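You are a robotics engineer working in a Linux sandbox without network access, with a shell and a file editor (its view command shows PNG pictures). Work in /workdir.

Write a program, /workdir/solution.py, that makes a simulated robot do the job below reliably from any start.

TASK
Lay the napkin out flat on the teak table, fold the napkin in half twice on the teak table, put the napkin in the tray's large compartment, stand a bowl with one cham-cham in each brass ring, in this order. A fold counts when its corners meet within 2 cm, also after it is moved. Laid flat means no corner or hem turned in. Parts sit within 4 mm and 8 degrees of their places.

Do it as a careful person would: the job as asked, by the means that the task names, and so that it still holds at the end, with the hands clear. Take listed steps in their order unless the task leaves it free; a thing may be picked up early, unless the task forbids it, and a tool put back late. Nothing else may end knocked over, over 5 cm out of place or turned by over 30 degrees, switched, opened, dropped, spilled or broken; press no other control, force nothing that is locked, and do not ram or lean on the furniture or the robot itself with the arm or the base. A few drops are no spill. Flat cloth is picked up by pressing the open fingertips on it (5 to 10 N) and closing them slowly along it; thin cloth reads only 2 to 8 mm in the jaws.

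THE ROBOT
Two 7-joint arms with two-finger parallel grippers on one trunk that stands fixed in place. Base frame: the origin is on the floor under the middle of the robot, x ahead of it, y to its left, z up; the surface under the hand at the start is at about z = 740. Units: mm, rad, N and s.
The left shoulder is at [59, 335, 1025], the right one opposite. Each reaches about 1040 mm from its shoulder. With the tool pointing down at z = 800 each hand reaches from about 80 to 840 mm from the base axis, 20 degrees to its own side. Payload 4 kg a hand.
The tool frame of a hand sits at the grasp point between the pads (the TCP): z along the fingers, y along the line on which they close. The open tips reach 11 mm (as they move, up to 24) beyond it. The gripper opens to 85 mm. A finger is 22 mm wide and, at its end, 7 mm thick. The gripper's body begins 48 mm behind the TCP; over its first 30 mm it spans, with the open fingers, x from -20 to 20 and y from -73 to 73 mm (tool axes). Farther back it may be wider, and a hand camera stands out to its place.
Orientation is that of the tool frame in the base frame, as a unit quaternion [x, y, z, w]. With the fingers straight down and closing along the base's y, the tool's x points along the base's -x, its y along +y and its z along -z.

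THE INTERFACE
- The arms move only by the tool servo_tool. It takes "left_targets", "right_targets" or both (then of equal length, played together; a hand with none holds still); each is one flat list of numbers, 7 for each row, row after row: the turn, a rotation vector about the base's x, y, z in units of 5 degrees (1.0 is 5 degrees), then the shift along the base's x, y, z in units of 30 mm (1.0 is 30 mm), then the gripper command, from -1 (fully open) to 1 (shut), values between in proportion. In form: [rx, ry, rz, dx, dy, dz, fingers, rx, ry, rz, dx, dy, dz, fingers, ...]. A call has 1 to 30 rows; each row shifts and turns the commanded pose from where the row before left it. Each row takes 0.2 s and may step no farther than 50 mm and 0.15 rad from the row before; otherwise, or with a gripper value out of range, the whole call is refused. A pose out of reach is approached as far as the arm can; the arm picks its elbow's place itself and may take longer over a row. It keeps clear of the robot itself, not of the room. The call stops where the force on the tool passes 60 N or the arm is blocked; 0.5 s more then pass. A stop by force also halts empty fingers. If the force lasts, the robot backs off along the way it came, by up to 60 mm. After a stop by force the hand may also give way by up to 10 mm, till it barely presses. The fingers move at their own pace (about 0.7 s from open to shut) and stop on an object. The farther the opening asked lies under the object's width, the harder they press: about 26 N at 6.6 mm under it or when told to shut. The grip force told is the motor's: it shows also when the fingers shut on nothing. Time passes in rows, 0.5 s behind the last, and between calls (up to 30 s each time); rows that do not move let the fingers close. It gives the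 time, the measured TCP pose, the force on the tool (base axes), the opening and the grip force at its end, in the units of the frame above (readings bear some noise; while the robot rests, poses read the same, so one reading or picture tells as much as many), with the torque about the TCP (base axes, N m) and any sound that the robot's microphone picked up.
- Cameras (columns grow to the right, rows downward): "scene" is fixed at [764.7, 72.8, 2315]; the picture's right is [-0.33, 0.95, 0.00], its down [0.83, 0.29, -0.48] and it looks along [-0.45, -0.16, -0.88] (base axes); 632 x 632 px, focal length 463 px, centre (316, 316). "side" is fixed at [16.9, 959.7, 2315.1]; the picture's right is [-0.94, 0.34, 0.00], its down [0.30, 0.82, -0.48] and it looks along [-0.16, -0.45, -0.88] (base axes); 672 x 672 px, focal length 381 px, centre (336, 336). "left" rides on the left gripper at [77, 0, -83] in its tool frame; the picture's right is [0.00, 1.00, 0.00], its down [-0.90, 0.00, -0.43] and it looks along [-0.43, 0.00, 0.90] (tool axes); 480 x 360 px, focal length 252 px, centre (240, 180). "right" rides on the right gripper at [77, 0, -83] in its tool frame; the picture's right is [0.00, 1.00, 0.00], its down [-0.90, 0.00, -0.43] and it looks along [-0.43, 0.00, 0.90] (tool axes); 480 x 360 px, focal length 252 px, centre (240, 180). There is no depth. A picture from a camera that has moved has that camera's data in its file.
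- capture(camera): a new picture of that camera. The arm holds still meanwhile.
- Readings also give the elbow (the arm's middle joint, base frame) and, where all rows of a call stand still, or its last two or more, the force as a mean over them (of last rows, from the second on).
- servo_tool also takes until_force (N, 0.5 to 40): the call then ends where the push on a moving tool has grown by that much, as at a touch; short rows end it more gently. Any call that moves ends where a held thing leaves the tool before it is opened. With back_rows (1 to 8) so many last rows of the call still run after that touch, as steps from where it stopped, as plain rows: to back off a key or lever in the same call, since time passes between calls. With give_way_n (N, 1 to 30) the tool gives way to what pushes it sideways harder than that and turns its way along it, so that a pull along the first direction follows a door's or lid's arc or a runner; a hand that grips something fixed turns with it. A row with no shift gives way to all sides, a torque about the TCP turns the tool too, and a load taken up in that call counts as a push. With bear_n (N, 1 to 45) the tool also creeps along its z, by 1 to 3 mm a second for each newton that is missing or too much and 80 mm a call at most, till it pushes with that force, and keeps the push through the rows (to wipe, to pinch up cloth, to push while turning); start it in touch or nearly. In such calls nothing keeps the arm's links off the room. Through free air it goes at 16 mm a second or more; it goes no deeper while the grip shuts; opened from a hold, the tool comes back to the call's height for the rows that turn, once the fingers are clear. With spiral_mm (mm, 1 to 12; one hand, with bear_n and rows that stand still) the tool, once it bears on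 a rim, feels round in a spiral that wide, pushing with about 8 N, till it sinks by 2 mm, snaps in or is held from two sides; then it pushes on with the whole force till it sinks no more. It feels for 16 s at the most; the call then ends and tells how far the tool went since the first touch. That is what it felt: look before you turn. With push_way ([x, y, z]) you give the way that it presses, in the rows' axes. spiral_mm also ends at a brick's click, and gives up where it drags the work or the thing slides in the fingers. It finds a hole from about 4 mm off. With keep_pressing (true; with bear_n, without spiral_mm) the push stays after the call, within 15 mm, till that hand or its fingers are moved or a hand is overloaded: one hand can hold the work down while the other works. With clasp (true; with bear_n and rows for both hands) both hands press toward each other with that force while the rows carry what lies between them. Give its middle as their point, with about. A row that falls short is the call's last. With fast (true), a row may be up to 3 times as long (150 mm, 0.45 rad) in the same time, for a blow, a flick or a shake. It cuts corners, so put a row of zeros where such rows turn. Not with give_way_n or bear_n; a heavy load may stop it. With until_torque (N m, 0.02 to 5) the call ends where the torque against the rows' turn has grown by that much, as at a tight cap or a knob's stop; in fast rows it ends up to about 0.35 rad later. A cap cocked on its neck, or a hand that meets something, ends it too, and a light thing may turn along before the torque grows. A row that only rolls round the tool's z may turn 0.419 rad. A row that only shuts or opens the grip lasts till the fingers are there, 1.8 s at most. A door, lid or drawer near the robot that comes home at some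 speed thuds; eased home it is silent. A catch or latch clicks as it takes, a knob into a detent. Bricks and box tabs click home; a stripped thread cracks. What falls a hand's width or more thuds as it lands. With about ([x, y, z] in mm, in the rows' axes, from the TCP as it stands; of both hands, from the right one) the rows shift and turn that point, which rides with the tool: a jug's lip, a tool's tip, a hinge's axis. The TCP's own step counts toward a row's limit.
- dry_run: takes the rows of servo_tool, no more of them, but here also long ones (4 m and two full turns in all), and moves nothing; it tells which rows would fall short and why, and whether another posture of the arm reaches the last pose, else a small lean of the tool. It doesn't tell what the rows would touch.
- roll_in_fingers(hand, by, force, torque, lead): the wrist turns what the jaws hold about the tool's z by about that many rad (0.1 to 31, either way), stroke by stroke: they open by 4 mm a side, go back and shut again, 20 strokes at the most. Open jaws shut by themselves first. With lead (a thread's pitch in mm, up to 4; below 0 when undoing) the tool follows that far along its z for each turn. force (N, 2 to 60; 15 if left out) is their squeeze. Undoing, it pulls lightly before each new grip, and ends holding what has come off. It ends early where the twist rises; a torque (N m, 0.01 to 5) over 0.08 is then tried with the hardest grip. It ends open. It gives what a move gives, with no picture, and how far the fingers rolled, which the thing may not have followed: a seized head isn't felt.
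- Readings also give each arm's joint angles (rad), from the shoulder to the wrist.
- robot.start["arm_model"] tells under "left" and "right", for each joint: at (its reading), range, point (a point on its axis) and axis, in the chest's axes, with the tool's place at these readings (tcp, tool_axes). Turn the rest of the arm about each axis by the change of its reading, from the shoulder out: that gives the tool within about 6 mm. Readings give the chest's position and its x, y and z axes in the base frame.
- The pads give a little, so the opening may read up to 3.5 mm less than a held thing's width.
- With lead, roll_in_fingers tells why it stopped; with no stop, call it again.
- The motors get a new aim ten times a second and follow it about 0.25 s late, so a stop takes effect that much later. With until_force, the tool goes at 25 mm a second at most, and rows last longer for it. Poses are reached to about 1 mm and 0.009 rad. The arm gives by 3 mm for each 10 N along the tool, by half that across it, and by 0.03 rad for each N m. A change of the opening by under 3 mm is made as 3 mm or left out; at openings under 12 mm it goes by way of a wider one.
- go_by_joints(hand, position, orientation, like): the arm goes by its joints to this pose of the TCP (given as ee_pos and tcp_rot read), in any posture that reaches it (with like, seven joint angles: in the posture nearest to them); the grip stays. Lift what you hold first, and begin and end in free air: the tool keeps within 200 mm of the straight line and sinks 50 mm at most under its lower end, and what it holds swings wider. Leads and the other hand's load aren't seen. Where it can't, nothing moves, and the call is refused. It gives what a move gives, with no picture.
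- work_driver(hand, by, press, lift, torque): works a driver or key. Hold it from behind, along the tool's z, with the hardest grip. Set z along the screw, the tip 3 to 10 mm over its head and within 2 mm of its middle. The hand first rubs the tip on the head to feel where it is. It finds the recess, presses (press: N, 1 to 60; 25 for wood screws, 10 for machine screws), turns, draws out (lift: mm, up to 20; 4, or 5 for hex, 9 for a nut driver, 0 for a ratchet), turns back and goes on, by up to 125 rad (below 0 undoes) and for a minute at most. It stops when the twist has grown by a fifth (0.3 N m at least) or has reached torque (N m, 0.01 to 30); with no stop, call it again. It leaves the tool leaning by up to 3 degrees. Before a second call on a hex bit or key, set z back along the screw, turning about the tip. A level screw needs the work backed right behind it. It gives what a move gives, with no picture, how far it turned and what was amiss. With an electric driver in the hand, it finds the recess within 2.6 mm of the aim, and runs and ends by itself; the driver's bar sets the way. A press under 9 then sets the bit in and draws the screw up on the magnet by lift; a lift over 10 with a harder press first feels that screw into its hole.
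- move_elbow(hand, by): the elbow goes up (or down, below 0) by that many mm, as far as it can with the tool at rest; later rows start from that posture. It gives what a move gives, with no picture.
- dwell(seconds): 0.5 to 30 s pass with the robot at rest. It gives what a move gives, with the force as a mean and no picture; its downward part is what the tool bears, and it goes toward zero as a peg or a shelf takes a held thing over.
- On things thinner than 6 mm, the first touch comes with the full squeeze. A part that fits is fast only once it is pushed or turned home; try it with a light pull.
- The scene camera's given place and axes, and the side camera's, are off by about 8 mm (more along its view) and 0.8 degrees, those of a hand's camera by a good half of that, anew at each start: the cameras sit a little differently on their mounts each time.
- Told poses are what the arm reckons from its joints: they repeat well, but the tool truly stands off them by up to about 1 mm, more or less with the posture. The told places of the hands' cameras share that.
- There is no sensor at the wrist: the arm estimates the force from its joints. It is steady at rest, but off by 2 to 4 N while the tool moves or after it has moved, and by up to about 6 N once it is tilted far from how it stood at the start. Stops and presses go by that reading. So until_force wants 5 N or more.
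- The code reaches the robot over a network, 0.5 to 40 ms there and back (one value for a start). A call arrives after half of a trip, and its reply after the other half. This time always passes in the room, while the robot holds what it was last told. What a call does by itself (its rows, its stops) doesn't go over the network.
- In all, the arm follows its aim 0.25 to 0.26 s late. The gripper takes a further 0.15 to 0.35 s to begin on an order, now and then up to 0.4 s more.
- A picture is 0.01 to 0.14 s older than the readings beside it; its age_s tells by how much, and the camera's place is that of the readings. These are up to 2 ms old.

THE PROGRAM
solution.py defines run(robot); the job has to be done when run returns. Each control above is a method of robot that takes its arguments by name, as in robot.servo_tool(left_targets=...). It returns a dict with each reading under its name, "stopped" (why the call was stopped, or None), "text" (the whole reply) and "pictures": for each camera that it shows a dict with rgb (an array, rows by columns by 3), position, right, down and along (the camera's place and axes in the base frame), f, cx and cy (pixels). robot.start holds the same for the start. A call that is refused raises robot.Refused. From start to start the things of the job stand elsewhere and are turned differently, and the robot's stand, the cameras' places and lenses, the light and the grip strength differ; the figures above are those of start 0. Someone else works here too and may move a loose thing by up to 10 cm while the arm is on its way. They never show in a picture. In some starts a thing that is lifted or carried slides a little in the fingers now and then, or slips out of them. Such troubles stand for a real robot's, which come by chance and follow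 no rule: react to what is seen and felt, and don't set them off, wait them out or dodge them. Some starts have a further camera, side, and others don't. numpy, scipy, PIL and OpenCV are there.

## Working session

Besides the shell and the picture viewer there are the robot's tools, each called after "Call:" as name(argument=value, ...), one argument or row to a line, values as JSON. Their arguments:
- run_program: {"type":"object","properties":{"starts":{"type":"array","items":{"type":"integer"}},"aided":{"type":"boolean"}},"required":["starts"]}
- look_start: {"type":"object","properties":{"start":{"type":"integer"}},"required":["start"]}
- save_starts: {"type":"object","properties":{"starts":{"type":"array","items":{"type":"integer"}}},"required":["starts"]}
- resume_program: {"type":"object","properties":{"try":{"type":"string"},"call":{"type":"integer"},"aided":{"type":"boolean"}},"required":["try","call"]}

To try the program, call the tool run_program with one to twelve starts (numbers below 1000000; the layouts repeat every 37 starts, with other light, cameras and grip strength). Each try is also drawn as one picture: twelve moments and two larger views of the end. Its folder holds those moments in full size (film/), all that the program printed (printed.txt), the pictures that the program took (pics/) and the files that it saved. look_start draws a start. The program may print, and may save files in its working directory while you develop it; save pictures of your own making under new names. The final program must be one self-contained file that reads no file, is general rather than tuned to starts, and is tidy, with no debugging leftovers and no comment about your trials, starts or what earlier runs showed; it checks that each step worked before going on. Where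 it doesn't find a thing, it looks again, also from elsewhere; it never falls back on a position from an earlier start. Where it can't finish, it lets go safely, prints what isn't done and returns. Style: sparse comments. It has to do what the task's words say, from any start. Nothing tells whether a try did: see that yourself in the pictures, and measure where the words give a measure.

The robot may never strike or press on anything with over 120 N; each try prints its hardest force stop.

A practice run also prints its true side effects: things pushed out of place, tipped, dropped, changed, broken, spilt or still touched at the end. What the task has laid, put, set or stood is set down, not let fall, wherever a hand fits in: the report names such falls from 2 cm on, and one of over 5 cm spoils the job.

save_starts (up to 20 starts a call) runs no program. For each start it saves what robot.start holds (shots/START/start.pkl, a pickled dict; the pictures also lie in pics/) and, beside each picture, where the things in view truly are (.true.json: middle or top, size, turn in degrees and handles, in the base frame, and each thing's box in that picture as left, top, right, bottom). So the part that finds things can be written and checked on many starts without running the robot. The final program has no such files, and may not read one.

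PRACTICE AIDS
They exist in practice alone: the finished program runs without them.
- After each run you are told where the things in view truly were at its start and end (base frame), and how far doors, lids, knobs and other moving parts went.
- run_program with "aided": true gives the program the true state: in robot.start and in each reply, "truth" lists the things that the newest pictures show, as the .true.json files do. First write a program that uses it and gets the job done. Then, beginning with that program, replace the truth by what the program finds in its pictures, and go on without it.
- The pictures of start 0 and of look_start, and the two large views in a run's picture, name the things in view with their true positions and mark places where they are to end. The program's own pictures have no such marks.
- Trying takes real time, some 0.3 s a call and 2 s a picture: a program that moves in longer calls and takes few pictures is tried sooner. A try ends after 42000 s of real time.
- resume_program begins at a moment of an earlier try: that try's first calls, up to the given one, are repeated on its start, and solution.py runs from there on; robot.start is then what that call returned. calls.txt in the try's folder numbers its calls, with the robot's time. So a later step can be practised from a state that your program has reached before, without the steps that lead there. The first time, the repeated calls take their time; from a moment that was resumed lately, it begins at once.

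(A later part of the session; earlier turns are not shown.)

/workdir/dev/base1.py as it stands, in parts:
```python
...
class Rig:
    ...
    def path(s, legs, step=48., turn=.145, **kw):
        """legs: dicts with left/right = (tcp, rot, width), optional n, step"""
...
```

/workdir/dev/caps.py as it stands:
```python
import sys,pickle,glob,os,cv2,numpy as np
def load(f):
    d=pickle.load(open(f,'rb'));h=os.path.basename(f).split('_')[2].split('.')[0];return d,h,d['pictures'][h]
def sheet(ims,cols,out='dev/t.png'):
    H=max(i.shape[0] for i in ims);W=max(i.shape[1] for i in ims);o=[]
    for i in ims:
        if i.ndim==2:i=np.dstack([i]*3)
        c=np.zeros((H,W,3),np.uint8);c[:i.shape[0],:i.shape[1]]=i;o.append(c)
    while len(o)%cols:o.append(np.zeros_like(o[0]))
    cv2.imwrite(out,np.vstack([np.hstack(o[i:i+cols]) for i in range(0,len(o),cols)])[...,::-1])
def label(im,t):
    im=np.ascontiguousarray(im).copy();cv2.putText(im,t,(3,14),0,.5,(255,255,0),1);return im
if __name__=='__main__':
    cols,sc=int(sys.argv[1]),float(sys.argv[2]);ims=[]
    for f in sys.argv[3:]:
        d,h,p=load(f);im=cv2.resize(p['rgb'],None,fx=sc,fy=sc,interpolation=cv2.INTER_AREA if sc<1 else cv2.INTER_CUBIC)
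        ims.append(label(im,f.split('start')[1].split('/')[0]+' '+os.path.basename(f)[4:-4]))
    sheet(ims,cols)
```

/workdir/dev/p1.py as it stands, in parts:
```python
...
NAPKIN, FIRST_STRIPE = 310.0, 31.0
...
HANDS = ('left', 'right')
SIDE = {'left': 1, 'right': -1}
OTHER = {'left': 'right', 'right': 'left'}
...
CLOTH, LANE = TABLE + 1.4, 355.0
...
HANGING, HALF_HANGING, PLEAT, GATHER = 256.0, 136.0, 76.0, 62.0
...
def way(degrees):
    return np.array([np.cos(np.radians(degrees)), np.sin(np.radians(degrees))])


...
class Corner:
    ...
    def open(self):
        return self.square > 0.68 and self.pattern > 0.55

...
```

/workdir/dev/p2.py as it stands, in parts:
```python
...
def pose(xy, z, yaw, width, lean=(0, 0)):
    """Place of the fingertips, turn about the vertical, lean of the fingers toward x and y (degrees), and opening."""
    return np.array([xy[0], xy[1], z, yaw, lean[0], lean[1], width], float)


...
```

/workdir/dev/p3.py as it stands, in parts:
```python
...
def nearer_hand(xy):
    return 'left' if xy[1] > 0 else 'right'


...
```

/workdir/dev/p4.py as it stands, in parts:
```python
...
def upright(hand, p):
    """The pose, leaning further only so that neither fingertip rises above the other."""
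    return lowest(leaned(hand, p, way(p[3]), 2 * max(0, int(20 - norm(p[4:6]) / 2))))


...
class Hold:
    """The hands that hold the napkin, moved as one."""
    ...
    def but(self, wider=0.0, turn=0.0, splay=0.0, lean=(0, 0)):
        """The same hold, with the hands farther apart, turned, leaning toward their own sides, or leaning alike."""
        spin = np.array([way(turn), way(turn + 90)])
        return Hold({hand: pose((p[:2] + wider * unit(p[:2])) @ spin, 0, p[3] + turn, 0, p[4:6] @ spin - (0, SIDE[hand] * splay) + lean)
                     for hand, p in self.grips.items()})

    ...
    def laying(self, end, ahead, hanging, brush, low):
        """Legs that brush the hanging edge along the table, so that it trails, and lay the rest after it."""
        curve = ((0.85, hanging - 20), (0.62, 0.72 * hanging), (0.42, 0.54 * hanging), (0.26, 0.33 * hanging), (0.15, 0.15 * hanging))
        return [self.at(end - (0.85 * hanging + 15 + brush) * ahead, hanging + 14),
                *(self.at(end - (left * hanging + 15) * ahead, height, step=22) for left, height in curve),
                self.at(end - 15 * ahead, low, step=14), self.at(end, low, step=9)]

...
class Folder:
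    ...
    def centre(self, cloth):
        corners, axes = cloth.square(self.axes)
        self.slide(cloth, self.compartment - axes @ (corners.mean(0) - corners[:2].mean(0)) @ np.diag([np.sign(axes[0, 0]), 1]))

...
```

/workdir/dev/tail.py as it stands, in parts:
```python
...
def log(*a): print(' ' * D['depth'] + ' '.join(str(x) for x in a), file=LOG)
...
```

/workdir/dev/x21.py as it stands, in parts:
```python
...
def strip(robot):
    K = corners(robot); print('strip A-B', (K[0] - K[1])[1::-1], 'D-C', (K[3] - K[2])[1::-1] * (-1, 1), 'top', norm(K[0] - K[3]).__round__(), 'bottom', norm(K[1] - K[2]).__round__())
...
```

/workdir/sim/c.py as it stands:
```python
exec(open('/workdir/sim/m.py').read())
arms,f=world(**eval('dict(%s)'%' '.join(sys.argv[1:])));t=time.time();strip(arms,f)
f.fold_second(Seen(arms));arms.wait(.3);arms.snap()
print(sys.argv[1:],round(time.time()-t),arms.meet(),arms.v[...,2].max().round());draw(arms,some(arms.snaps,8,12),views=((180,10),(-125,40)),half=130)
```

```bash
cd /workdir; cat dev/c.py; cat > dev/fl.py <<'E'
import sys, glob, re, os
for r in sys.argv[1:]:
    for d in sorted(glob.glob(f'/workdir/runs/{r}_*')):
        L = open(d + '/log.txt').read().split('\n'); n = 0; seq = []
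        for i, l in enumerate(L):
            s = l.strip()
            if s.startswith('= cloth'): n += 1; last = s; true = L[i + 1].strip()
            m = re.match(r'> (spread|toss|pull_apart|open_ear)', s)
            if m: seq.append(m.group(1)[0] + (re.sub(r'.*\}', '', s).replace(' ', '') if m.group(1) == 'spread' else ''))
            if s.startswith('> fold_first'): k, t, q = n, true, ' '.join(seq)
            if 'RESULT strip u 1' in s or 'RESULT strip u -1' in s:
                print(d.split('/')[-1][4:].replace('start', ''), int(d.split('start')[1]) % 37, k, '|', re.sub(r' +', ' ', re.sub(r'.*strip u -?1|len.*', '', s)), '| z', [int(z) - 741 for z in re.findall(r', (7\d\d)\]', t)[:4]], t.split(']] ')[1].replace('.0 meet', ''), '|', q); break
E
python3 dev/fl.py 109 111 114 115 123
```

```text
import sys,pickle,cv2,numpy as np
sys.path.insert(0,'/workdir/dev')
from caps import sheet,label
# c.py cols size half files...
cols,size,h=map(int,sys.argv[1:4]);ims=[]
for f in sys.argv[4:]:
    d=pickle.load(open(f,'rb'))
    im=d['rgb'].astype('f');im=np.ascontiguousarray((255*np.clip(im/np.percentile(im,99),0,1)**.9).astype('u1'))
    lo,hi=d['outline'].min(0),d['outline'].max(0);c=(lo+hi)/2-d['origin'];k=size/(2*h)
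    im=cv2.warpAffine(im,np.array([[k,0,size/2-k*c[1]],[0,k,size/2-k*c[0]]]),(size,size),flags=cv2.INTER_CUBIC)
    px=lambda p:tuple(int(round(v)) for v in ((np.array(p[:2])-d['origin']-c)*k+size/2)[::-1])
    if d['truth']:
        for i,p in enumerate(d['truth'][0]['own_corners']): cv2.circle(im,px(p),3,[(255,0,0),(0,200,0),(0,0,255),(255,0,255)][i],-1)
    ims.append(label(im,f.split('start')[1][:3]+' '+f[-6:-4]+' '+d['after'][:14]))
sheet(ims,cols)
888 0 3 |  B-A [4 9 1] C-D [6 8 2]  | z [0, 0, 0, 0] 0.97 748 [306, 310, 314, 311, 446, 431] | p s01
889 1 5 |  B-A [5 9 0] C-D [16 7 0]  | z [0, 1, 0, 0] 0.99 750 [313, 302, 307, 314, 441, 432] | p s-901 s01
890 2 4 |  B-A [7 5 1] C-D [2 4 2]  | z [0, 1, 2, 0] 0.99 749 [313, 309, 306, 315, 441, 438] | p s-901 s01
892 4 3 |  B-A [3 7 1] C-D [ 4 10 1]  | z [0, 1, 0, 0] 0.97 748 [307, 311, 314, 313, 447, 434] | p s01
894 6 5 |  B-A [3 4 0] C-D [6 6 2]  | z [0, 0, 0, 0] 0.98 746 [307, 311, 314, 316, 446, 436] | p s01 o s01
898 10 4 |  B-A [ 5 10 1] C-D [0 8 0]  | z [0, 0, 0, 0] 0.99 748 [313, 309, 306, 315, 444, 436] | p s-901 s01
899 11 3 |  B-A [1 7 1] C-D [4 9 1]  | z [0, 1, 0, 0] 0.97 748 [308, 311, 314, 315, 449, 434] | p s01
901 13 3 |  B-A [ 6 11 0] C-D [ 4 13 0]  | z [0, 0, 0, 0] 0.97 747 [303, 313, 314, 312, 447, 431] | p s01
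902 14 3 |  B-A [0 6 1] C-D [8 7 2]  | z [0, 0, 0, 0] 0.97 748 [306, 313, 313, 315, 449, 432] | p s01
903 15 3 |  B-A [7 6 0] C-D [5 8 0]  | z [0, 0, 0, 0] 0.97 750 [306, 309, 310, 314, 444, 432] | p s01
909 21 8 |  B-A [10 13 7] C-D [12 16 -2]  | z [0, 0, 0, 5] 0.99 748 [315, 315, 314, 314, 448, 441] | p s01 p s-90-1 s01 o s01right
912 24 9 |  B-A [3 6 3] C-D [0 4 0]  | z [0, 3, 0, 7] 0.98 750 [314, 307, 303, 312, 440, 434] | p s01 s-901 s-90-1 o o s01 s01 o
926 1 5 |  B-A [2 7 2] C-D [ 4 10 0]  | z [0, 0, 1, 0] 0.99 753 [312, 308, 312, 314, 447, 434] | p s-901 s01
928 3 7 |  B-A [-3 2 1] C-D [3 3 2]  | z [0, 0, 0, 0] 0.98 748 [312, 314, 301, 312, 445, 431] | p s01 p s901 s901 s01
930 5 6 |  B-A [ 4 14 1] C-D [7 9 0]  | z [0, 0, 0, 0] 0.96 753 [306, 301, 307, 313, 442, 425] | p p s-901 p s-901
932 7 3 |  B-A [0 6 1] C-D [8 7 0]  | z [0, 0, 0, 0] 0.98 747 [305, 313, 315, 314, 448, 433] | p s01
934 9 4 |  B-A [1 6 1] C-D [7 4 1]  | z [0, 1, 1, 0] 0.98 750 [314, 305, 305, 317, 444, 434] | p s-901 s01
937 12 5 |  B-A [5 5 1] C-D [ 2 7 -1]  | z [0, 0, 0, 0] 0.99 752 [314, 308, 312, 315, 444, 439] | p s01 s-901 s01
938 13 3 |  B-A [ 5 10 0] C-D [ 3 13 0]  | z [0, 0, 0, 0] 0.98 747 [305, 313, 314, 312, 447, 432] | p s01
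948 23 3 |  B-A [2 6 0] C-D [5 9 1]  | z [0, 0, 0, 0] 0.98 746 [306, 312, 314, 314, 447, 434] | p s01
952 27 3 |  B-A [-1 3 1] C-D [7 7 0]  | z [0, 1, 0, 0] 0.98 746 [306, 313, 316, 314, 448, 434] | p s01
963 1 4 |  B-A [1 2 0] C-D [7 5 0]  | z [0, 3, 1, 0] 0.99 747 [312, 310, 312, 315, 447, 437] | p s-901 s01
964 2 10 |  B-A [3 9 1] C-D [15 17 0]  | z [0, 0, 4, 0] 0.98 751 [315, 307, 308, 315, 445, 436] | p s01 o s01 o s-901 s01 o s01right
968 6 11 |  B-A [-7 13 15] C-D [-4 8 1]  | z [0, 14, 1, 0] 0.99 755 [306, 310, 307, 313, 446, 428] | p s01 o s01left o s0-1 o s01 o
969 7 3 |  B-A [ 5 11 0] C-D [6 8 1]  | z [0, 0, 0, 0] 0.97 752 [306, 314, 314, 300, 446, 427] | p s01
972 10 3 |  B-A [1 7 1] C-D [5 6 1]  | z [0, 0, 0, 0] 0.97 747 [309, 315, 312, 306, 446, 432] | p s01
975 13 3 |  B-A [22 14 0] C-D [ 5 14 0]  | z [0, 0, 0, 0] 1.0 748 [304, 314, 314, 313, 448, 432] | p s01
977 15 3 |  B-A [7 9 1] C-D [ 4 10 0]  | z [0, 0, 0, 0] 0.97 749 [306, 310, 313, 309, 445, 430] | p s01
982 20 3 |  B-A [-1 1 1] C-D [14 5 0]  | z [0, 0, 0, 0] 0.98 746 [303, 313, 315, 314, 446, 434] | p s01
983 21 16 |  B-A [-2 4 1] C-D [16 8 -3]  | z [0, 0, 0, 0] 0.95 756 [295, 294, 316, 309, 438, 420] | p s01 s-901 s01 s-901 s01 o o s901 s90-1 t p p s-90-1 s01 s01
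984 22 4 |  B-A [13 20 0] C-D [-21 30 -17]  | z [0, 0, 3, 0] 0.99 751 [312, 308, 308, 312, 444, 433] | p s-901 s01
985 23 7 |  B-A [-1 5 3] C-D [0 0 1]  | z [3, 8, 0, 0] 0.98 750 [312, 313, 307, 303, 441, 433] | p s01 o s01 s-90-1
992 30 3 |  B-A [-3 8 1] C-D [ 6 12 1]  | z [0, 0, 0, 0] 0.98 746 [304, 309, 312, 314, 448, 428] | p s01
1001 2 5 |  B-A [4 9 1] C-D [ 0 12 2]  | z [0, 1, 4, 1] 1.0 748 [315, 306, 313, 317, 448, 437] | p s-901 o s01left
1002 3 17 |  B-A [-1 5 4] C-D [ 6 -1 0]  | z [7, 1, 0, 0] 1.0 751 [306, 313, 314, 310, 442, 437] | p s01 s-90-1 s901 o o p o s901 o o s01left o s01 s-90-1 o s01right
1005 6 14 |  B-A [-2 5 9] C-D [17 19 0]  | z [0, 8, 2, 0] 0.99 749 [310, 316, 308, 308, 445, 434] | p s01 s01 o s01left o o s-901 s01 o s0-1 o s01
1009 10 4 |  B-A [7 5 1] C-D [4 7 1]  | z [0, 0, 0, 0] 0.99 747 [308, 314, 314, 315, 446, 438] | p s01 s01
1010 11 6 |  B-A [5 8 2] C-D [ 2 5 -1]  | z [0, 2, 0, 1] 0.98 748 [315, 308, 310, 317, 446, 438] | p s01 s-901 o s01left
1012 13 3 |  B-A [23 14 0] C-D [ 6 15 0]  | z [0, 0, 0, 0] 0.97 749 [304, 313, 313, 314, 447, 432] | p s01
1019 20 5 |  B-A [0 1 1] C-D [6 6 2]  | z [0, 0, 0, 0] 0.98 745 [310, 311, 314, 316, 448, 436] | p s01 o s01left
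1020 21 5 |  B-A [ 2 -10 1] C-D [ 1 -11 -1]  | z [0, 0, 0, 0] 0.98 748 [315, 310, 313, 316, 448, 439] | p s-901 o s01right
1022 23 4 |  B-A [4 6 0] C-D [ 1 10 1]  | z [0, 0, 0, 0] 0.99 747 [307, 309, 312, 313, 443, 434] | p s01 o
1023 24 5 |  B-A [2 1 2] C-D [ 6 -3 1]  | z [0, 0, 0, 0] 0.97 749 [306, 310, 308, 303, 436, 432] | p s-901 s-901 s90-1
1031 32 3 |  B-A [-2 6 1] C-D [7 7 1]  | z [0, 0, 0, 0] 0.98 748 [306, 314, 314, 310, 449, 431] | p s01
999 0 3 |  B-A [-5 7 14] C-D [6 9 1]  | z [0, 1, 0, 15] 0.97 756 [305, 313, 305, 311, 447, 425] | p s01
1036 0 7 |  B-A [2 6 4] C-D [0 8 4]  | z [0, 0, 0, 4] 0.99 751 [315, 315, 305, 310, 446, 434] | p s01 o s901 s01 o
1039 3 3 |  B-A [3 8 0] C-D [ 5 11 1]  | z [0, 0, 0, 0] 0.98 747 [304, 312, 316, 314, 446, 435] | p s01
1041 5 11 |  B-A [-2 4 10] C-D [1 2 0]  | z [0, 8, 1, 0] 0.99 749 [312, 313, 314, 312, 446, 439] | p s-901 s01 o s01right o s0-1 o s01
1044 8 4 |  B-A [1 7 1] C-D [ 3 8 -1]  | z [0, 0, 1, 0] 0.97 751 [314, 306, 312, 313, 446, 434] | p s-901 s01
1047 11 3 |  B-A [3 5 1] C-D [5 9 1]  | z [0, 0, 0, 0] 0.99 749 [309, 311, 315, 308, 446, 434] | p s01
1049 13 5 |  B-A [ 8 11 0] C-D [ 6 14 2]  | z [0, 0, 0, 0] 1.0 747 [309, 312, 314, 315, 448, 436] | p s01 o s01left
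1052 16 8 |  B-A [ 8 -6 0] C-D [31 0 8]  | z [16, 3, 0, 0] 0.97 757 [309, 310, 311, 301, 439, 432] | p s-901 p s-90-1 s901 s01
1056 20 11 |  B-A [0 8 9] C-D [2 7 0]  | z [0, 7, 0, 0] 0.99 748 [314, 313, 312, 316, 450, 438] | p s01 o s01left o s0-1 o p s01
1058 22 11 |  B-A [ 7 19 0] C-D [-10 15 -16]  | z [0, 0, 0, 0] 0.98 758 [316, 312, 302, 313, 444, 434] | p s01 s-901 s01 o o s01right o o p s01
1060 24 4 |  B-A [-2 5 1] C-D [7 7 0]  | z [0, 1, 0, 0] 0.98 753 [313, 308, 309, 315, 447, 434] | p s-901 s01
1063 27 3 |  B-A [-2 6 1] C-D [7 7 1]  | z [0, 1, 0, 0] 0.97 749 [307, 307, 309, 310, 445, 427] | p s01
1069 33 4 |  B-A [-1 6 1] C-D [ 4 -1 0]  | z [0, 1, 0, 0] 0.98 749 [313, 305, 302, 314, 440, 433] | p s-901 s01
```

```bash
cd /workdir; cat > dev/t31.py <<'E'
import sys; sys.path.insert(0, '/workdir/dev')
exec(''.join(open(f'/workdir/dev/p{k}.py').read() for k in (1, 2, 3, 4)))
np.set_printoptions(precision=0, suppress=True, linewidth=200)
def show(cx, cy, dy, sign, nl=0):
    front = max(cx - 290 + 35, min(300, cx + 290 - 470)); centre = np.array([front + 150, cy - 18 + dy]); far = nearer_hand(centre); near = OTHER[far]
    grips = {near: upright(near, pose(centre - (142, 0), CLOTH, 180 * SIDE[near], 46, (nl, 0))), far: upright(far, pose(centre + (142, 0), CLOTH, 180 * SIDE[far], 46))}
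    hold, ahead = Hold(grips), way(90 * sign)
    middle = np.array([max(front, 320) + NAPKIN / 2, cy - 203 + 164])
    if abs(middle[1]) + 86 > 0.9 * (middle[0] - 140): ahead = way(-90 * np.sign(middle[1]))
    end = middle + 86 * ahead
    splay = np.clip(abs(end[1]) / 20 - 4, 6, 11)
    apart = hold.but(splay=np.clip(max(abs(hold.centre[1]), abs(middle[1])) / 10, 12, 24))
    trailing = hold.but(splay=splay, lean=-(splay + 10) * ahead)
    courses = [hold.laying(end - 4 * ahead, ahead, HALF_HANGING, 95, 3) for hold in (apart, trailing)]
    legs = [dict(first, **{hand: first[hand] + done * (last[hand] - first[hand]) for hand in HANDS}) for first, last, done in zip(*courses, (0, 0, 0.4, 0.8, 1, 1, 1, 1))]
    print((cx, cy), dy, 'ahead', round(ahead[1]), 'grip', [grips[h][4].round() for h in (near, far)], *[' '.join(str(l[h][4:6] * (1, ahead[1])) for l in legs[3:]) + ' |' for h in (near, far)])
for t in ((683, 308), (683, 208), (533, -242), (733, -142), (683, 8), (583, -142)):
    for dy in (-14, 0):
        for sign in (1, -1): show(*t, dy, sign)
show(683, 308, -14, 1, 10); show(683, 308, -14, 1, 16)
E
python3 dev/t31.py | sed 's/np.float64//g; s/\. / /g; s/\.\]/]/g; s/  */ /g'
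```

```text
(683, 308) -14 ahead 1 grip [(2.0), (0.0)] [7 5] [9 2] [10 4] [11 6] [13 9] | [ -0 -30] [ -0 -32] [ -0 -32] [ -0 -32] [ -0 -32] |
(683, 308) -14 ahead -1 grip [(2.0), (0.0)] [ 2 -22] [ 2 -22] [ 2 -22] [ 2 -22] [ 2 -22] | [-0 -3] [ -0 -10] [ -0 -10] [ -0 -10] [ -0 -10] |
(683, 308) 0 ahead 1 grip [(6.0), (0.0)] [10 4] [12 0] [13 2] [15 6] [16 7] | [ -0 -30] [ -0 -32] [ -0 -32] [ -0 -32] [ -0 -32] |
(683, 308) 0 ahead -1 grip [(6.0), (0.0)] [ 6 -22] [ 6 -22] [ 6 -22] [ 6 -22] [ 6 -22] | [-0 -3] [ -0 -10] [ -0 -10] [ -0 -10] [ -0 -10] |
(683, 208) -14 ahead 1 grip [(0.0), (0.0)] [-0 -4] [ -0 -10] [ 1 -8] [ 8 -10] [ 14 -10] | [ -0 -26] [ -0 -28] [ -0 -28] [ -0 -28] [ -0 -28] |
(683, 208) -14 ahead -1 grip [(0.0), (0.0)] [ -0 -21] [ -0 -22] [ -0 -22] [ -0 -22] [ -0 -22] | [-0 -4] [ 2 -9] [ 2 -9] [ 4 -10] [ 4 -10] |
(683, 208) 0 ahead 1 grip [(0.0), (0.0)] [-0 -4] [ -0 -10] [ 1 -8] [ 8 -10] [ 14 -10] | [ -0 -26] [ -0 -28] [ -0 -28] [ -0 -28] [ -0 -28] |
(683, 208) 0 ahead -1 grip [(0.0), (0.0)] [ -0 -21] [ -0 -22] [ -0 -22] [ -0 -22] [ -0 -22] | [-0 -4] [ 2 -9] [ 2 -9] [ 4 -10] [ 4 -10] |
(533, -242) -14 ahead 1 grip [(0.0), (0.0)] [ -0 -22] [ -0 -22] [ -0 -22] [ -0 -22] [ -0 -22] | [-0 -3] [ -0 -10] [ -0 -10] [ -0 -10] [ -0 -10] |
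(533, -242) -14 ahead 1 grip [(0.0), (0.0)] [ -0 -22] [ -0 -22] [ -0 -22] [ -0 -22] [ -0 -22] | [-0 -3] [ -0 -10] [ -0 -10] [ -0 -10] [ -0 -10] |
(533, -242) 0 ahead 1 grip [(0.0), (0.0)] [ -0 -22] [ -0 -22] [ -0 -22] [ -0 -22] [ -0 -22] | [-0 -3] [ -0 -10] [ -0 -10] [ -0 -10] [ -0 -10] |
(533, -242) 0 ahead 1 grip [(0.0), (0.0)] [ -0 -22] [ -0 -22] [ -0 -22] [ -0 -22] [ -0 -22] | [-0 -3] [ -0 -10] [ -0 -10] [ -0 -10] [ -0 -10] |
(733, -142) -14 ahead 1 grip [(0.0), (4.0)] [ -0 -21] [ -0 -22] [ -0 -22] [ -0 -22] [ -0 -22] | [ 7 -4] [10 -8] [10 -8] [ 12 -10] [ 12 -10] |
(733, -142) -14 ahead -1 grip [(0.0), (4.0)] [ 2 -2] [ 4 -5] [ 5 -4] [ 20 -10] [ 26 -10] | [ 4 -27] [ 4 -29] [ 4 -29] [ 4 -29] [ 4 -29] |
(733, -142) 0 ahead 1 grip [(0.0), (4.0)] [ -0 -21] [ -0 -22] [ -0 -22] [ -0 -22] [ -0 -22] | [ 7 -4] [10 -8] [10 -8] [ 12 -10] [ 12 -10] |
(733, -142) 0 ahead -1 grip [(0.0), (4.0)] [ 2 -2] [ 4 -5] [ 5 -4] [ 20 -10] [ 26 -10] | [ 4 -27] [ 4 -29] [ 4 -29] [ 4 -29] [ 4 -29] |
(683, 8) -14 ahead 1 grip [(0.0), (4.0)] [ -0 -20] [ -0 -22] [ -0 -22] [ -0 -22] [ -0 -22] | [10 -3] [11 -6] [13 -5] [ 18 -10] [ 20 -10] |
(683, 8) -14 ahead -1 grip [(0.0), (4.0)] [-0 -6] [ -0 -10] [ -0 -10] [ -0 -10] [ -0 -10] | [ 4 -20] [ 4 -22] [ 4 -22] [ 4 -22] [ 4 -22] |
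(683, 8) 0 ahead 1 grip [(0.0), (6.0)] [ -0 -20] [ -0 -22] [ -0 -22] [ -0 -22] [ -0 -22] | [10 -4] [11 -7] [13 -6] [ 18 -10] [ 20 -10] |
(683, 8) 0 ahead -1 grip [(0.0), (6.0)] [-0 -6] [ -0 -10] [ -0 -10] [ -0 -10] [ -0 -10] | [ 6 -20] [ 6 -22] [ 6 -22] [ 6 -22] [ 6 -22] |
(583, -142) -14 ahead 1 grip [(0.0), (0.0)] [ -0 -21] [ -0 -22] [ -0 -22] [ -0 -22] [ -0 -22] | [-0 -4] [ -0 -10] [ -0 -10] [ -0 -10] [ -0 -10] |
(583, -142) -14 ahead -1 grip [(0.0), (0.0)] [-0 -4] [ -0 -10] [ -0 -10] [ -0 -10] [ -0 -10] | [ -0 -27] [ -0 -29] [ -0 -29] [ -0 -29] [ -0 -29] |
(583, -142) 0 ahead 1 grip [(0.0), (0.0)] [ -0 -21] [ -0 -22] [ -0 -22] [ -0 -22] [ -0 -22] | [-0 -4] [ -0 -10] [ -0 -10] [ -0 -10] [ -0 -10] |
(583, -142) 0 ahead -1 grip [(0.0), (0.0)] [-0 -4] [ -0 -10] [ -0 -10] [ -0 -10] [ -0 -10] | [ -0 -27] [ -0 -29] [ -0 -29] [ -0 -29] [ -0 -29] |
(683, 308) -14 ahead 1 grip [(10.0), (0.0)] [13 2] [15 -1] [16 0] [18 4] [19 6] | [ -0 -30] [ -0 -32] [ -0 -32] [ -0 -32] [ -0 -32] |
(683, 308) -14 ahead 1 grip [(16.0), (0.0)] [19 1] [20 -3] [21 -1] [23 2] [24 4] | [ -0 -30] [ -0 -32] [ -0 -32] [ -0 -32] [ -0 -32] |
```

```bash
cd /workdir/runs; python3 ../dev/c.py 4 440 190 123_start1052/cloth_08.pkl 123_start1058/cloth_11.pkl 115_start1005/cloth_14.pkl 114_start964/cloth_10.pkl 114_start983/cloth_16.pkl 114_start984/cloth_04.pkl 114_start982/cloth_03.pkl 109_start889/cloth_05.pkl 123_start1052/cloth_10.pkl 123_start1058/cloth_13.pkl 114_start984/cloth_05.pkl 114_start982/cloth_04.pkl; grep -n 'imwrite\|save' ../dev/caps.py
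```

```text
10:    cv2.imwrite(out,np.vstack([np.hstack(o[i:i+cols]) for i in range(0,len(o),cols)])[...,::-1])
```

View /workdir/dev/t.png

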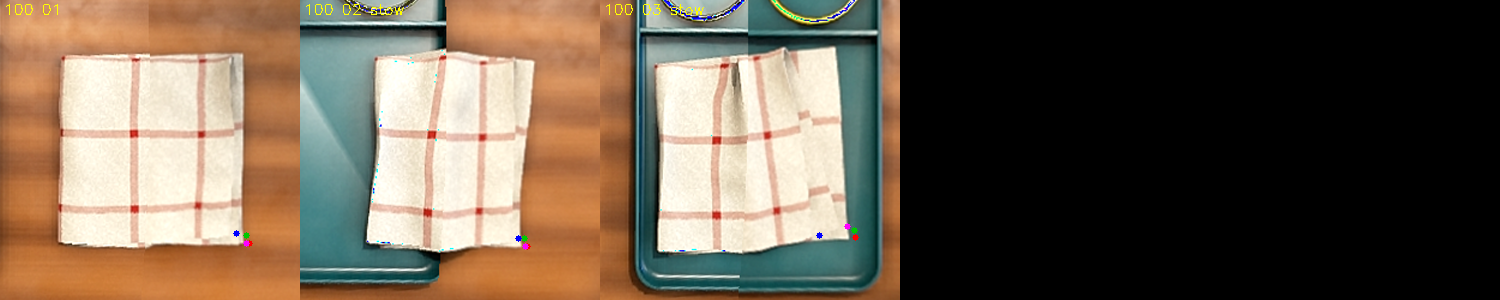

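```bash
cd /workdir; cat dev/caps.py | head -14; ls -lt runs/*.png dev/*.png *.png 2>/dev/null | head -3
```

```text
import sys,pickle,glob,os,cv2,numpy as np
def load(f):
    d=pickle.load(open(f,'rb'));h=os.path.basename(f).split('_')[2].split('.')[0];return d,h,d['pictures'][h]
def sheet(ims,cols,out='dev/t.png'):
    H=max(i.shape[0] for i in ims);W=max(i.shape[1] for i in ims);o=[]
    for i in ims:
        if i.ndim==2:i=np.dstack([i]*3)
        c=np.zeros((H,W,3),np.uint8);c[:i.shape[0],:i.shape[1]]=i;o.append(c)
    while len(o)%cols:o.append(np.zeros_like(o[0]))
    cv2.imwrite(out,np.vstack([np.hstack(o[i:i+cols]) for i in range(0,len(o),cols)])[...,::-1])
def label(im,t):
    im=np.ascontiguousarray(im).copy();cv2.putText(im,t,(3,14),0,.5,(255,255,0),1);return im
if __name__=='__main__':
    cols,sc=int(sys.argv[1]),float(sys.argv[2]);ims=[]
-rw-r--r-- 1 agent agent  419585 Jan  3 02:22 dev/t.png
-rw-r--r-- 1 agent agent  803696 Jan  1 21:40 dev/t1.png
-rw-r--r-- 1 agent agent  372308 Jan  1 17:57 dev/ts1.png
```

```bash
cd /workdir; R=runs; python3 dev/c.py 4 440 190 $R/123_start1052/cloth_08.pkl $R/123_start1058/cloth_11.pkl $R/115_start1005/cloth_14.pkl $R/114_start964/cloth_10.pkl $R/114_start983/cloth_16.pkl $R/114_start984/cloth_04.pkl $R/114_start982/cloth_03.pkl $R/109_start889/cloth_05.pkl $R/123_start1052/cloth_10.pkl $R/123_start1058/cloth_13.pkl $R/114_start984/cloth_05.pkl $R/114_start982/cloth_04.pkl
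```

```text
(no output)
```

View /workdir/dev/t.png

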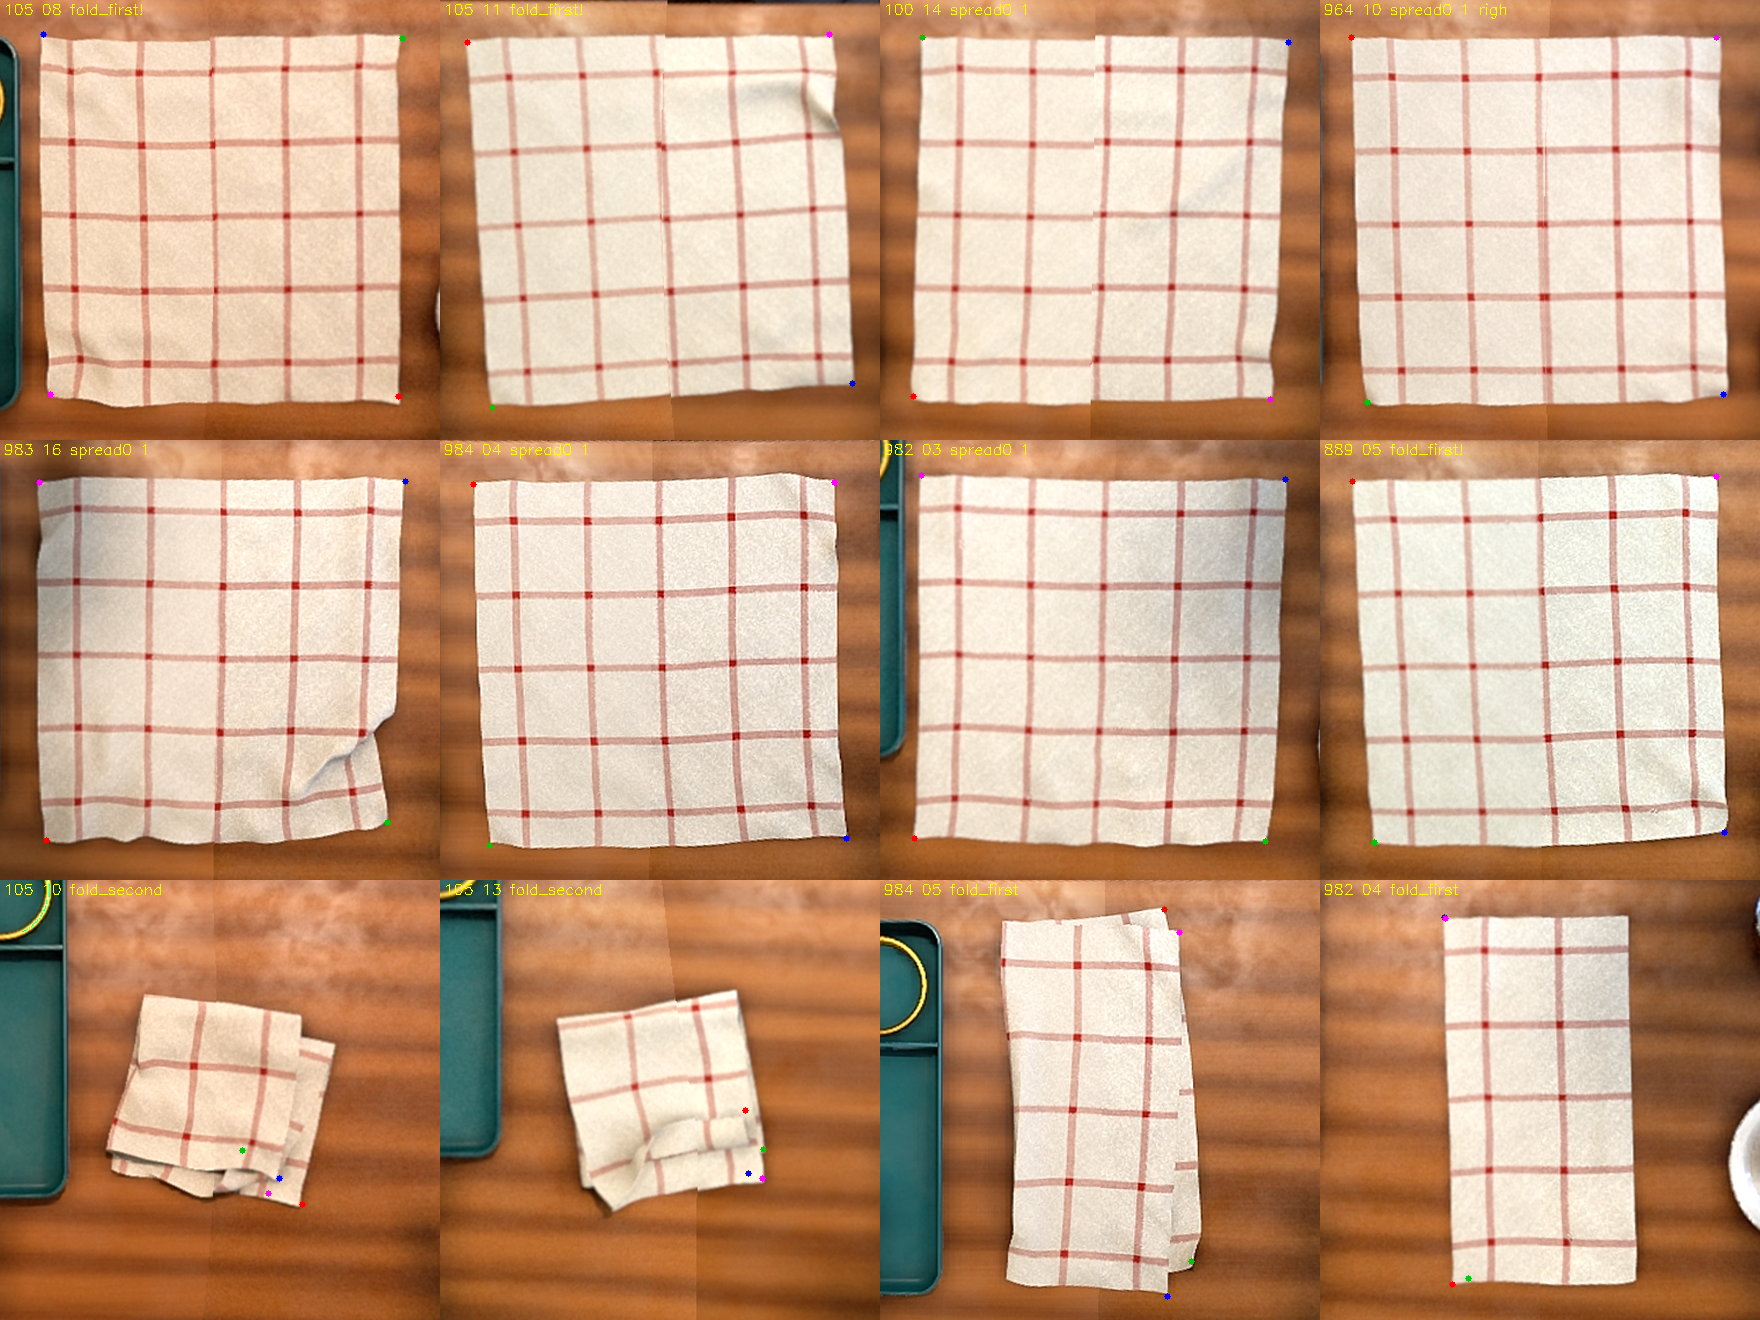

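```bash
cd /workdir; cat > dev/wp.py <<'E'
import sys, glob, re, numpy as np
for r in sys.argv[1:]:
    for d in sorted(glob.glob(f'/workdir/runs/{r}_*')):
        L = open(d + '/log.txt').read().split('\n'); C = []; R = []; out = []
        for i, l in enumerate(L):
            s = l.strip()
            if s.startswith('= cloth'): C.append(np.array([float(x) for x in re.search(r'\[(.*?)\]', s).group(1).split()]))
            if s.startswith('> smooth'): sv = [x for x in L[i + 1:i + 6] if 'servo' in x]; hand = re.search(r'servo \S+ (\w)', sv[-1]).group(1)
            m = re.match(r'RESULT (\w+) max (\d+) +A \[(.*?)\] B \[(.*?)\].*short \[(.*?)\].* v (-?\d+)', s)
            if m:
                R.append((int(m.group(3).split()[1]), int(m.group(5).split()[1]), int(m.group(6))))
                if m.group(1) == 'stow': out.append('||')
                if m.group(1) == 'smooth': out.append(f'{hand} A{R[-2][0]}{R[-1][0] - R[-2][0]:+d} s{R[-2][1]}>{R[-1][1]} m{(C[-1] - C[-2])[1]:.0f} r{abs(R[-1][2] - R[-2][2])};')
        if len(out) > 1: print(d.split('start')[1], *out)
E
python3 dev/wp.py 111 114 115 123
```

```text
926 l A-17+12 s15>4 m9 r6; || l A-18+7 s20>13 m6 r4; l A-11+1 s13>12 m6 r3; l A-10+6 s12>10 m6 r4;
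930 || l A-20+6 s18>14 m7 r3; l A-14+4 s14>9 m5 r3;
932 || l A-30+8 s23>17 m1 r1; l A-22+5 s17>12 m1 r0; l A-17+1 s12>11 m2 r1;
937 l A22+11 s9>5 m13 r6; ||
938 l A3+9 s11>3 m4 r3; || l A-7+0 s25>24 m2 r2; l A-7+2 s24>9 m4 r2;
952 || l A-15+3 s19>16 m5 r3; l A-12+2 s16>12 m6 r3; l A-10-1 s12>11 m5 r3;
964 || l A-18+7 s18>14 m8 r5; l A-11+1 s14>15 m8 r6; l A-13+0 s16>16 m10 r7; l A-13+4 s16>15 m8 r5;
968 || l A-27+0 s29>30 m2 r1; l A-27+9 s30>20 m4 r2; l A-18+2 s20>18 m5 r3; l A-16+5 s18>12 m4 r2;
972 l A0+3 s24>22 m10 r6; l A3+0 s22>22 m11 r7; l A3+1 s22>19 m13 r8;
975 || l A-15+13 s18>6 m7 r4;
977 l A-14+6 s7>3 m14 r8; || l A-22+6 s18>11 m8 r5;
985 l A-10+11 s20>13 m15 r10; l A1+21 s13>3 m10 r5; ||
1001 l A-14+3 s15>11 m9 r2; l A-11+2 s11>9 m14 r7; || l A-13+5 s20>13 m10 r7; l A-8+1 s13>10 m11 r5;
1002 || l A-36+5 s37>35 m9 r7; l A-31+5 s33>29 m7 r5; l A-26+3 s29>26 m10 r7; l A-25+1 s26>25 m10 r6;
1005 l A-34+14 s20>4 m12 r9; ||
1009 || l A-35+4 s32>26 m2 r2; l A-31+6 s26>19 m1 r1; l A-25+4 s19>16 m5 r2; l A-21+0 s15>15 m1 r0;
1010 l A-12+5 s15>7 m14 r8; || l A-31+7 s34>28 m10 r7; l A-25+8 s30>20 m12 r7; l A-17+5 s20>16 m10 r6; l A-12+2 s16>15 m10 r7;
1019 l A-14+11 s10>0 m7 r4; ||
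1022 || l A-22+0 s17>16 m7 r4; l A-22+3 s16>14 m10 r5;
1023 l A-4+6 s10>5 m9 r5; || l A-11+7 s18>12 m9 r5;
1031 || l A-21+12 s15>3 m9 r4;
999 l A-37+34 s33>0 m4 r1; ||
1036 l A-16+3 s8>5 m0 r1; || l A-26+3 s19>17 m2 r2; l A-23+1 s17>17 m4 r3; l A-22+0 s17>16 m1 r1; l A-22+2 s16>15 m2 r1;
1039 l A-12+5 s7>1 m6 r4; || l A-22+2 s16>15 m6 r4; l A-20+5 s15>11 m4 r3;
1041 l A-12+7 s10>1 m8 r4; || l A-2+1 s17>15 m3 r3; l A0+2 s12>9 m11 r5;
1044 l A-15+4 s10>9 m14 r9; l A-11+0 s9>8 m15 r10; || l A-19+10 s21>10 m9 r5;
1047 l A-32+20 s28>9 m6 r3; l A-12+30 s9>0 m16 r10; ||
1049 l A-13+4 s9>6 m1 r0; || l A-14+2 s14>12 m0 r0;
1052 l A-18+4 s16>9 m15 r10; l A-14+2 s9>7 m16 r10;
1056 l A-4+18 s15>5 m9 r8; || l A6+8 s18>9 m10 r5;
1058 l A-59+69 s5>3 m18 r8; ||
1060 l A-14+6 s14>9 m0 r0; l A-8+10 s9>4 m9 r6; || l A-9+1 s13>12 m0 r1;
1063 l A-10+16 s10>0 m10 r5; ||
1069 l A-4+5 s9>7 m11 r7; || l A-29+12 s35>24 m8 r6; l A-17+9 s24>19 m9 r6; l A-9+4 s17>14 m9 r5;
```

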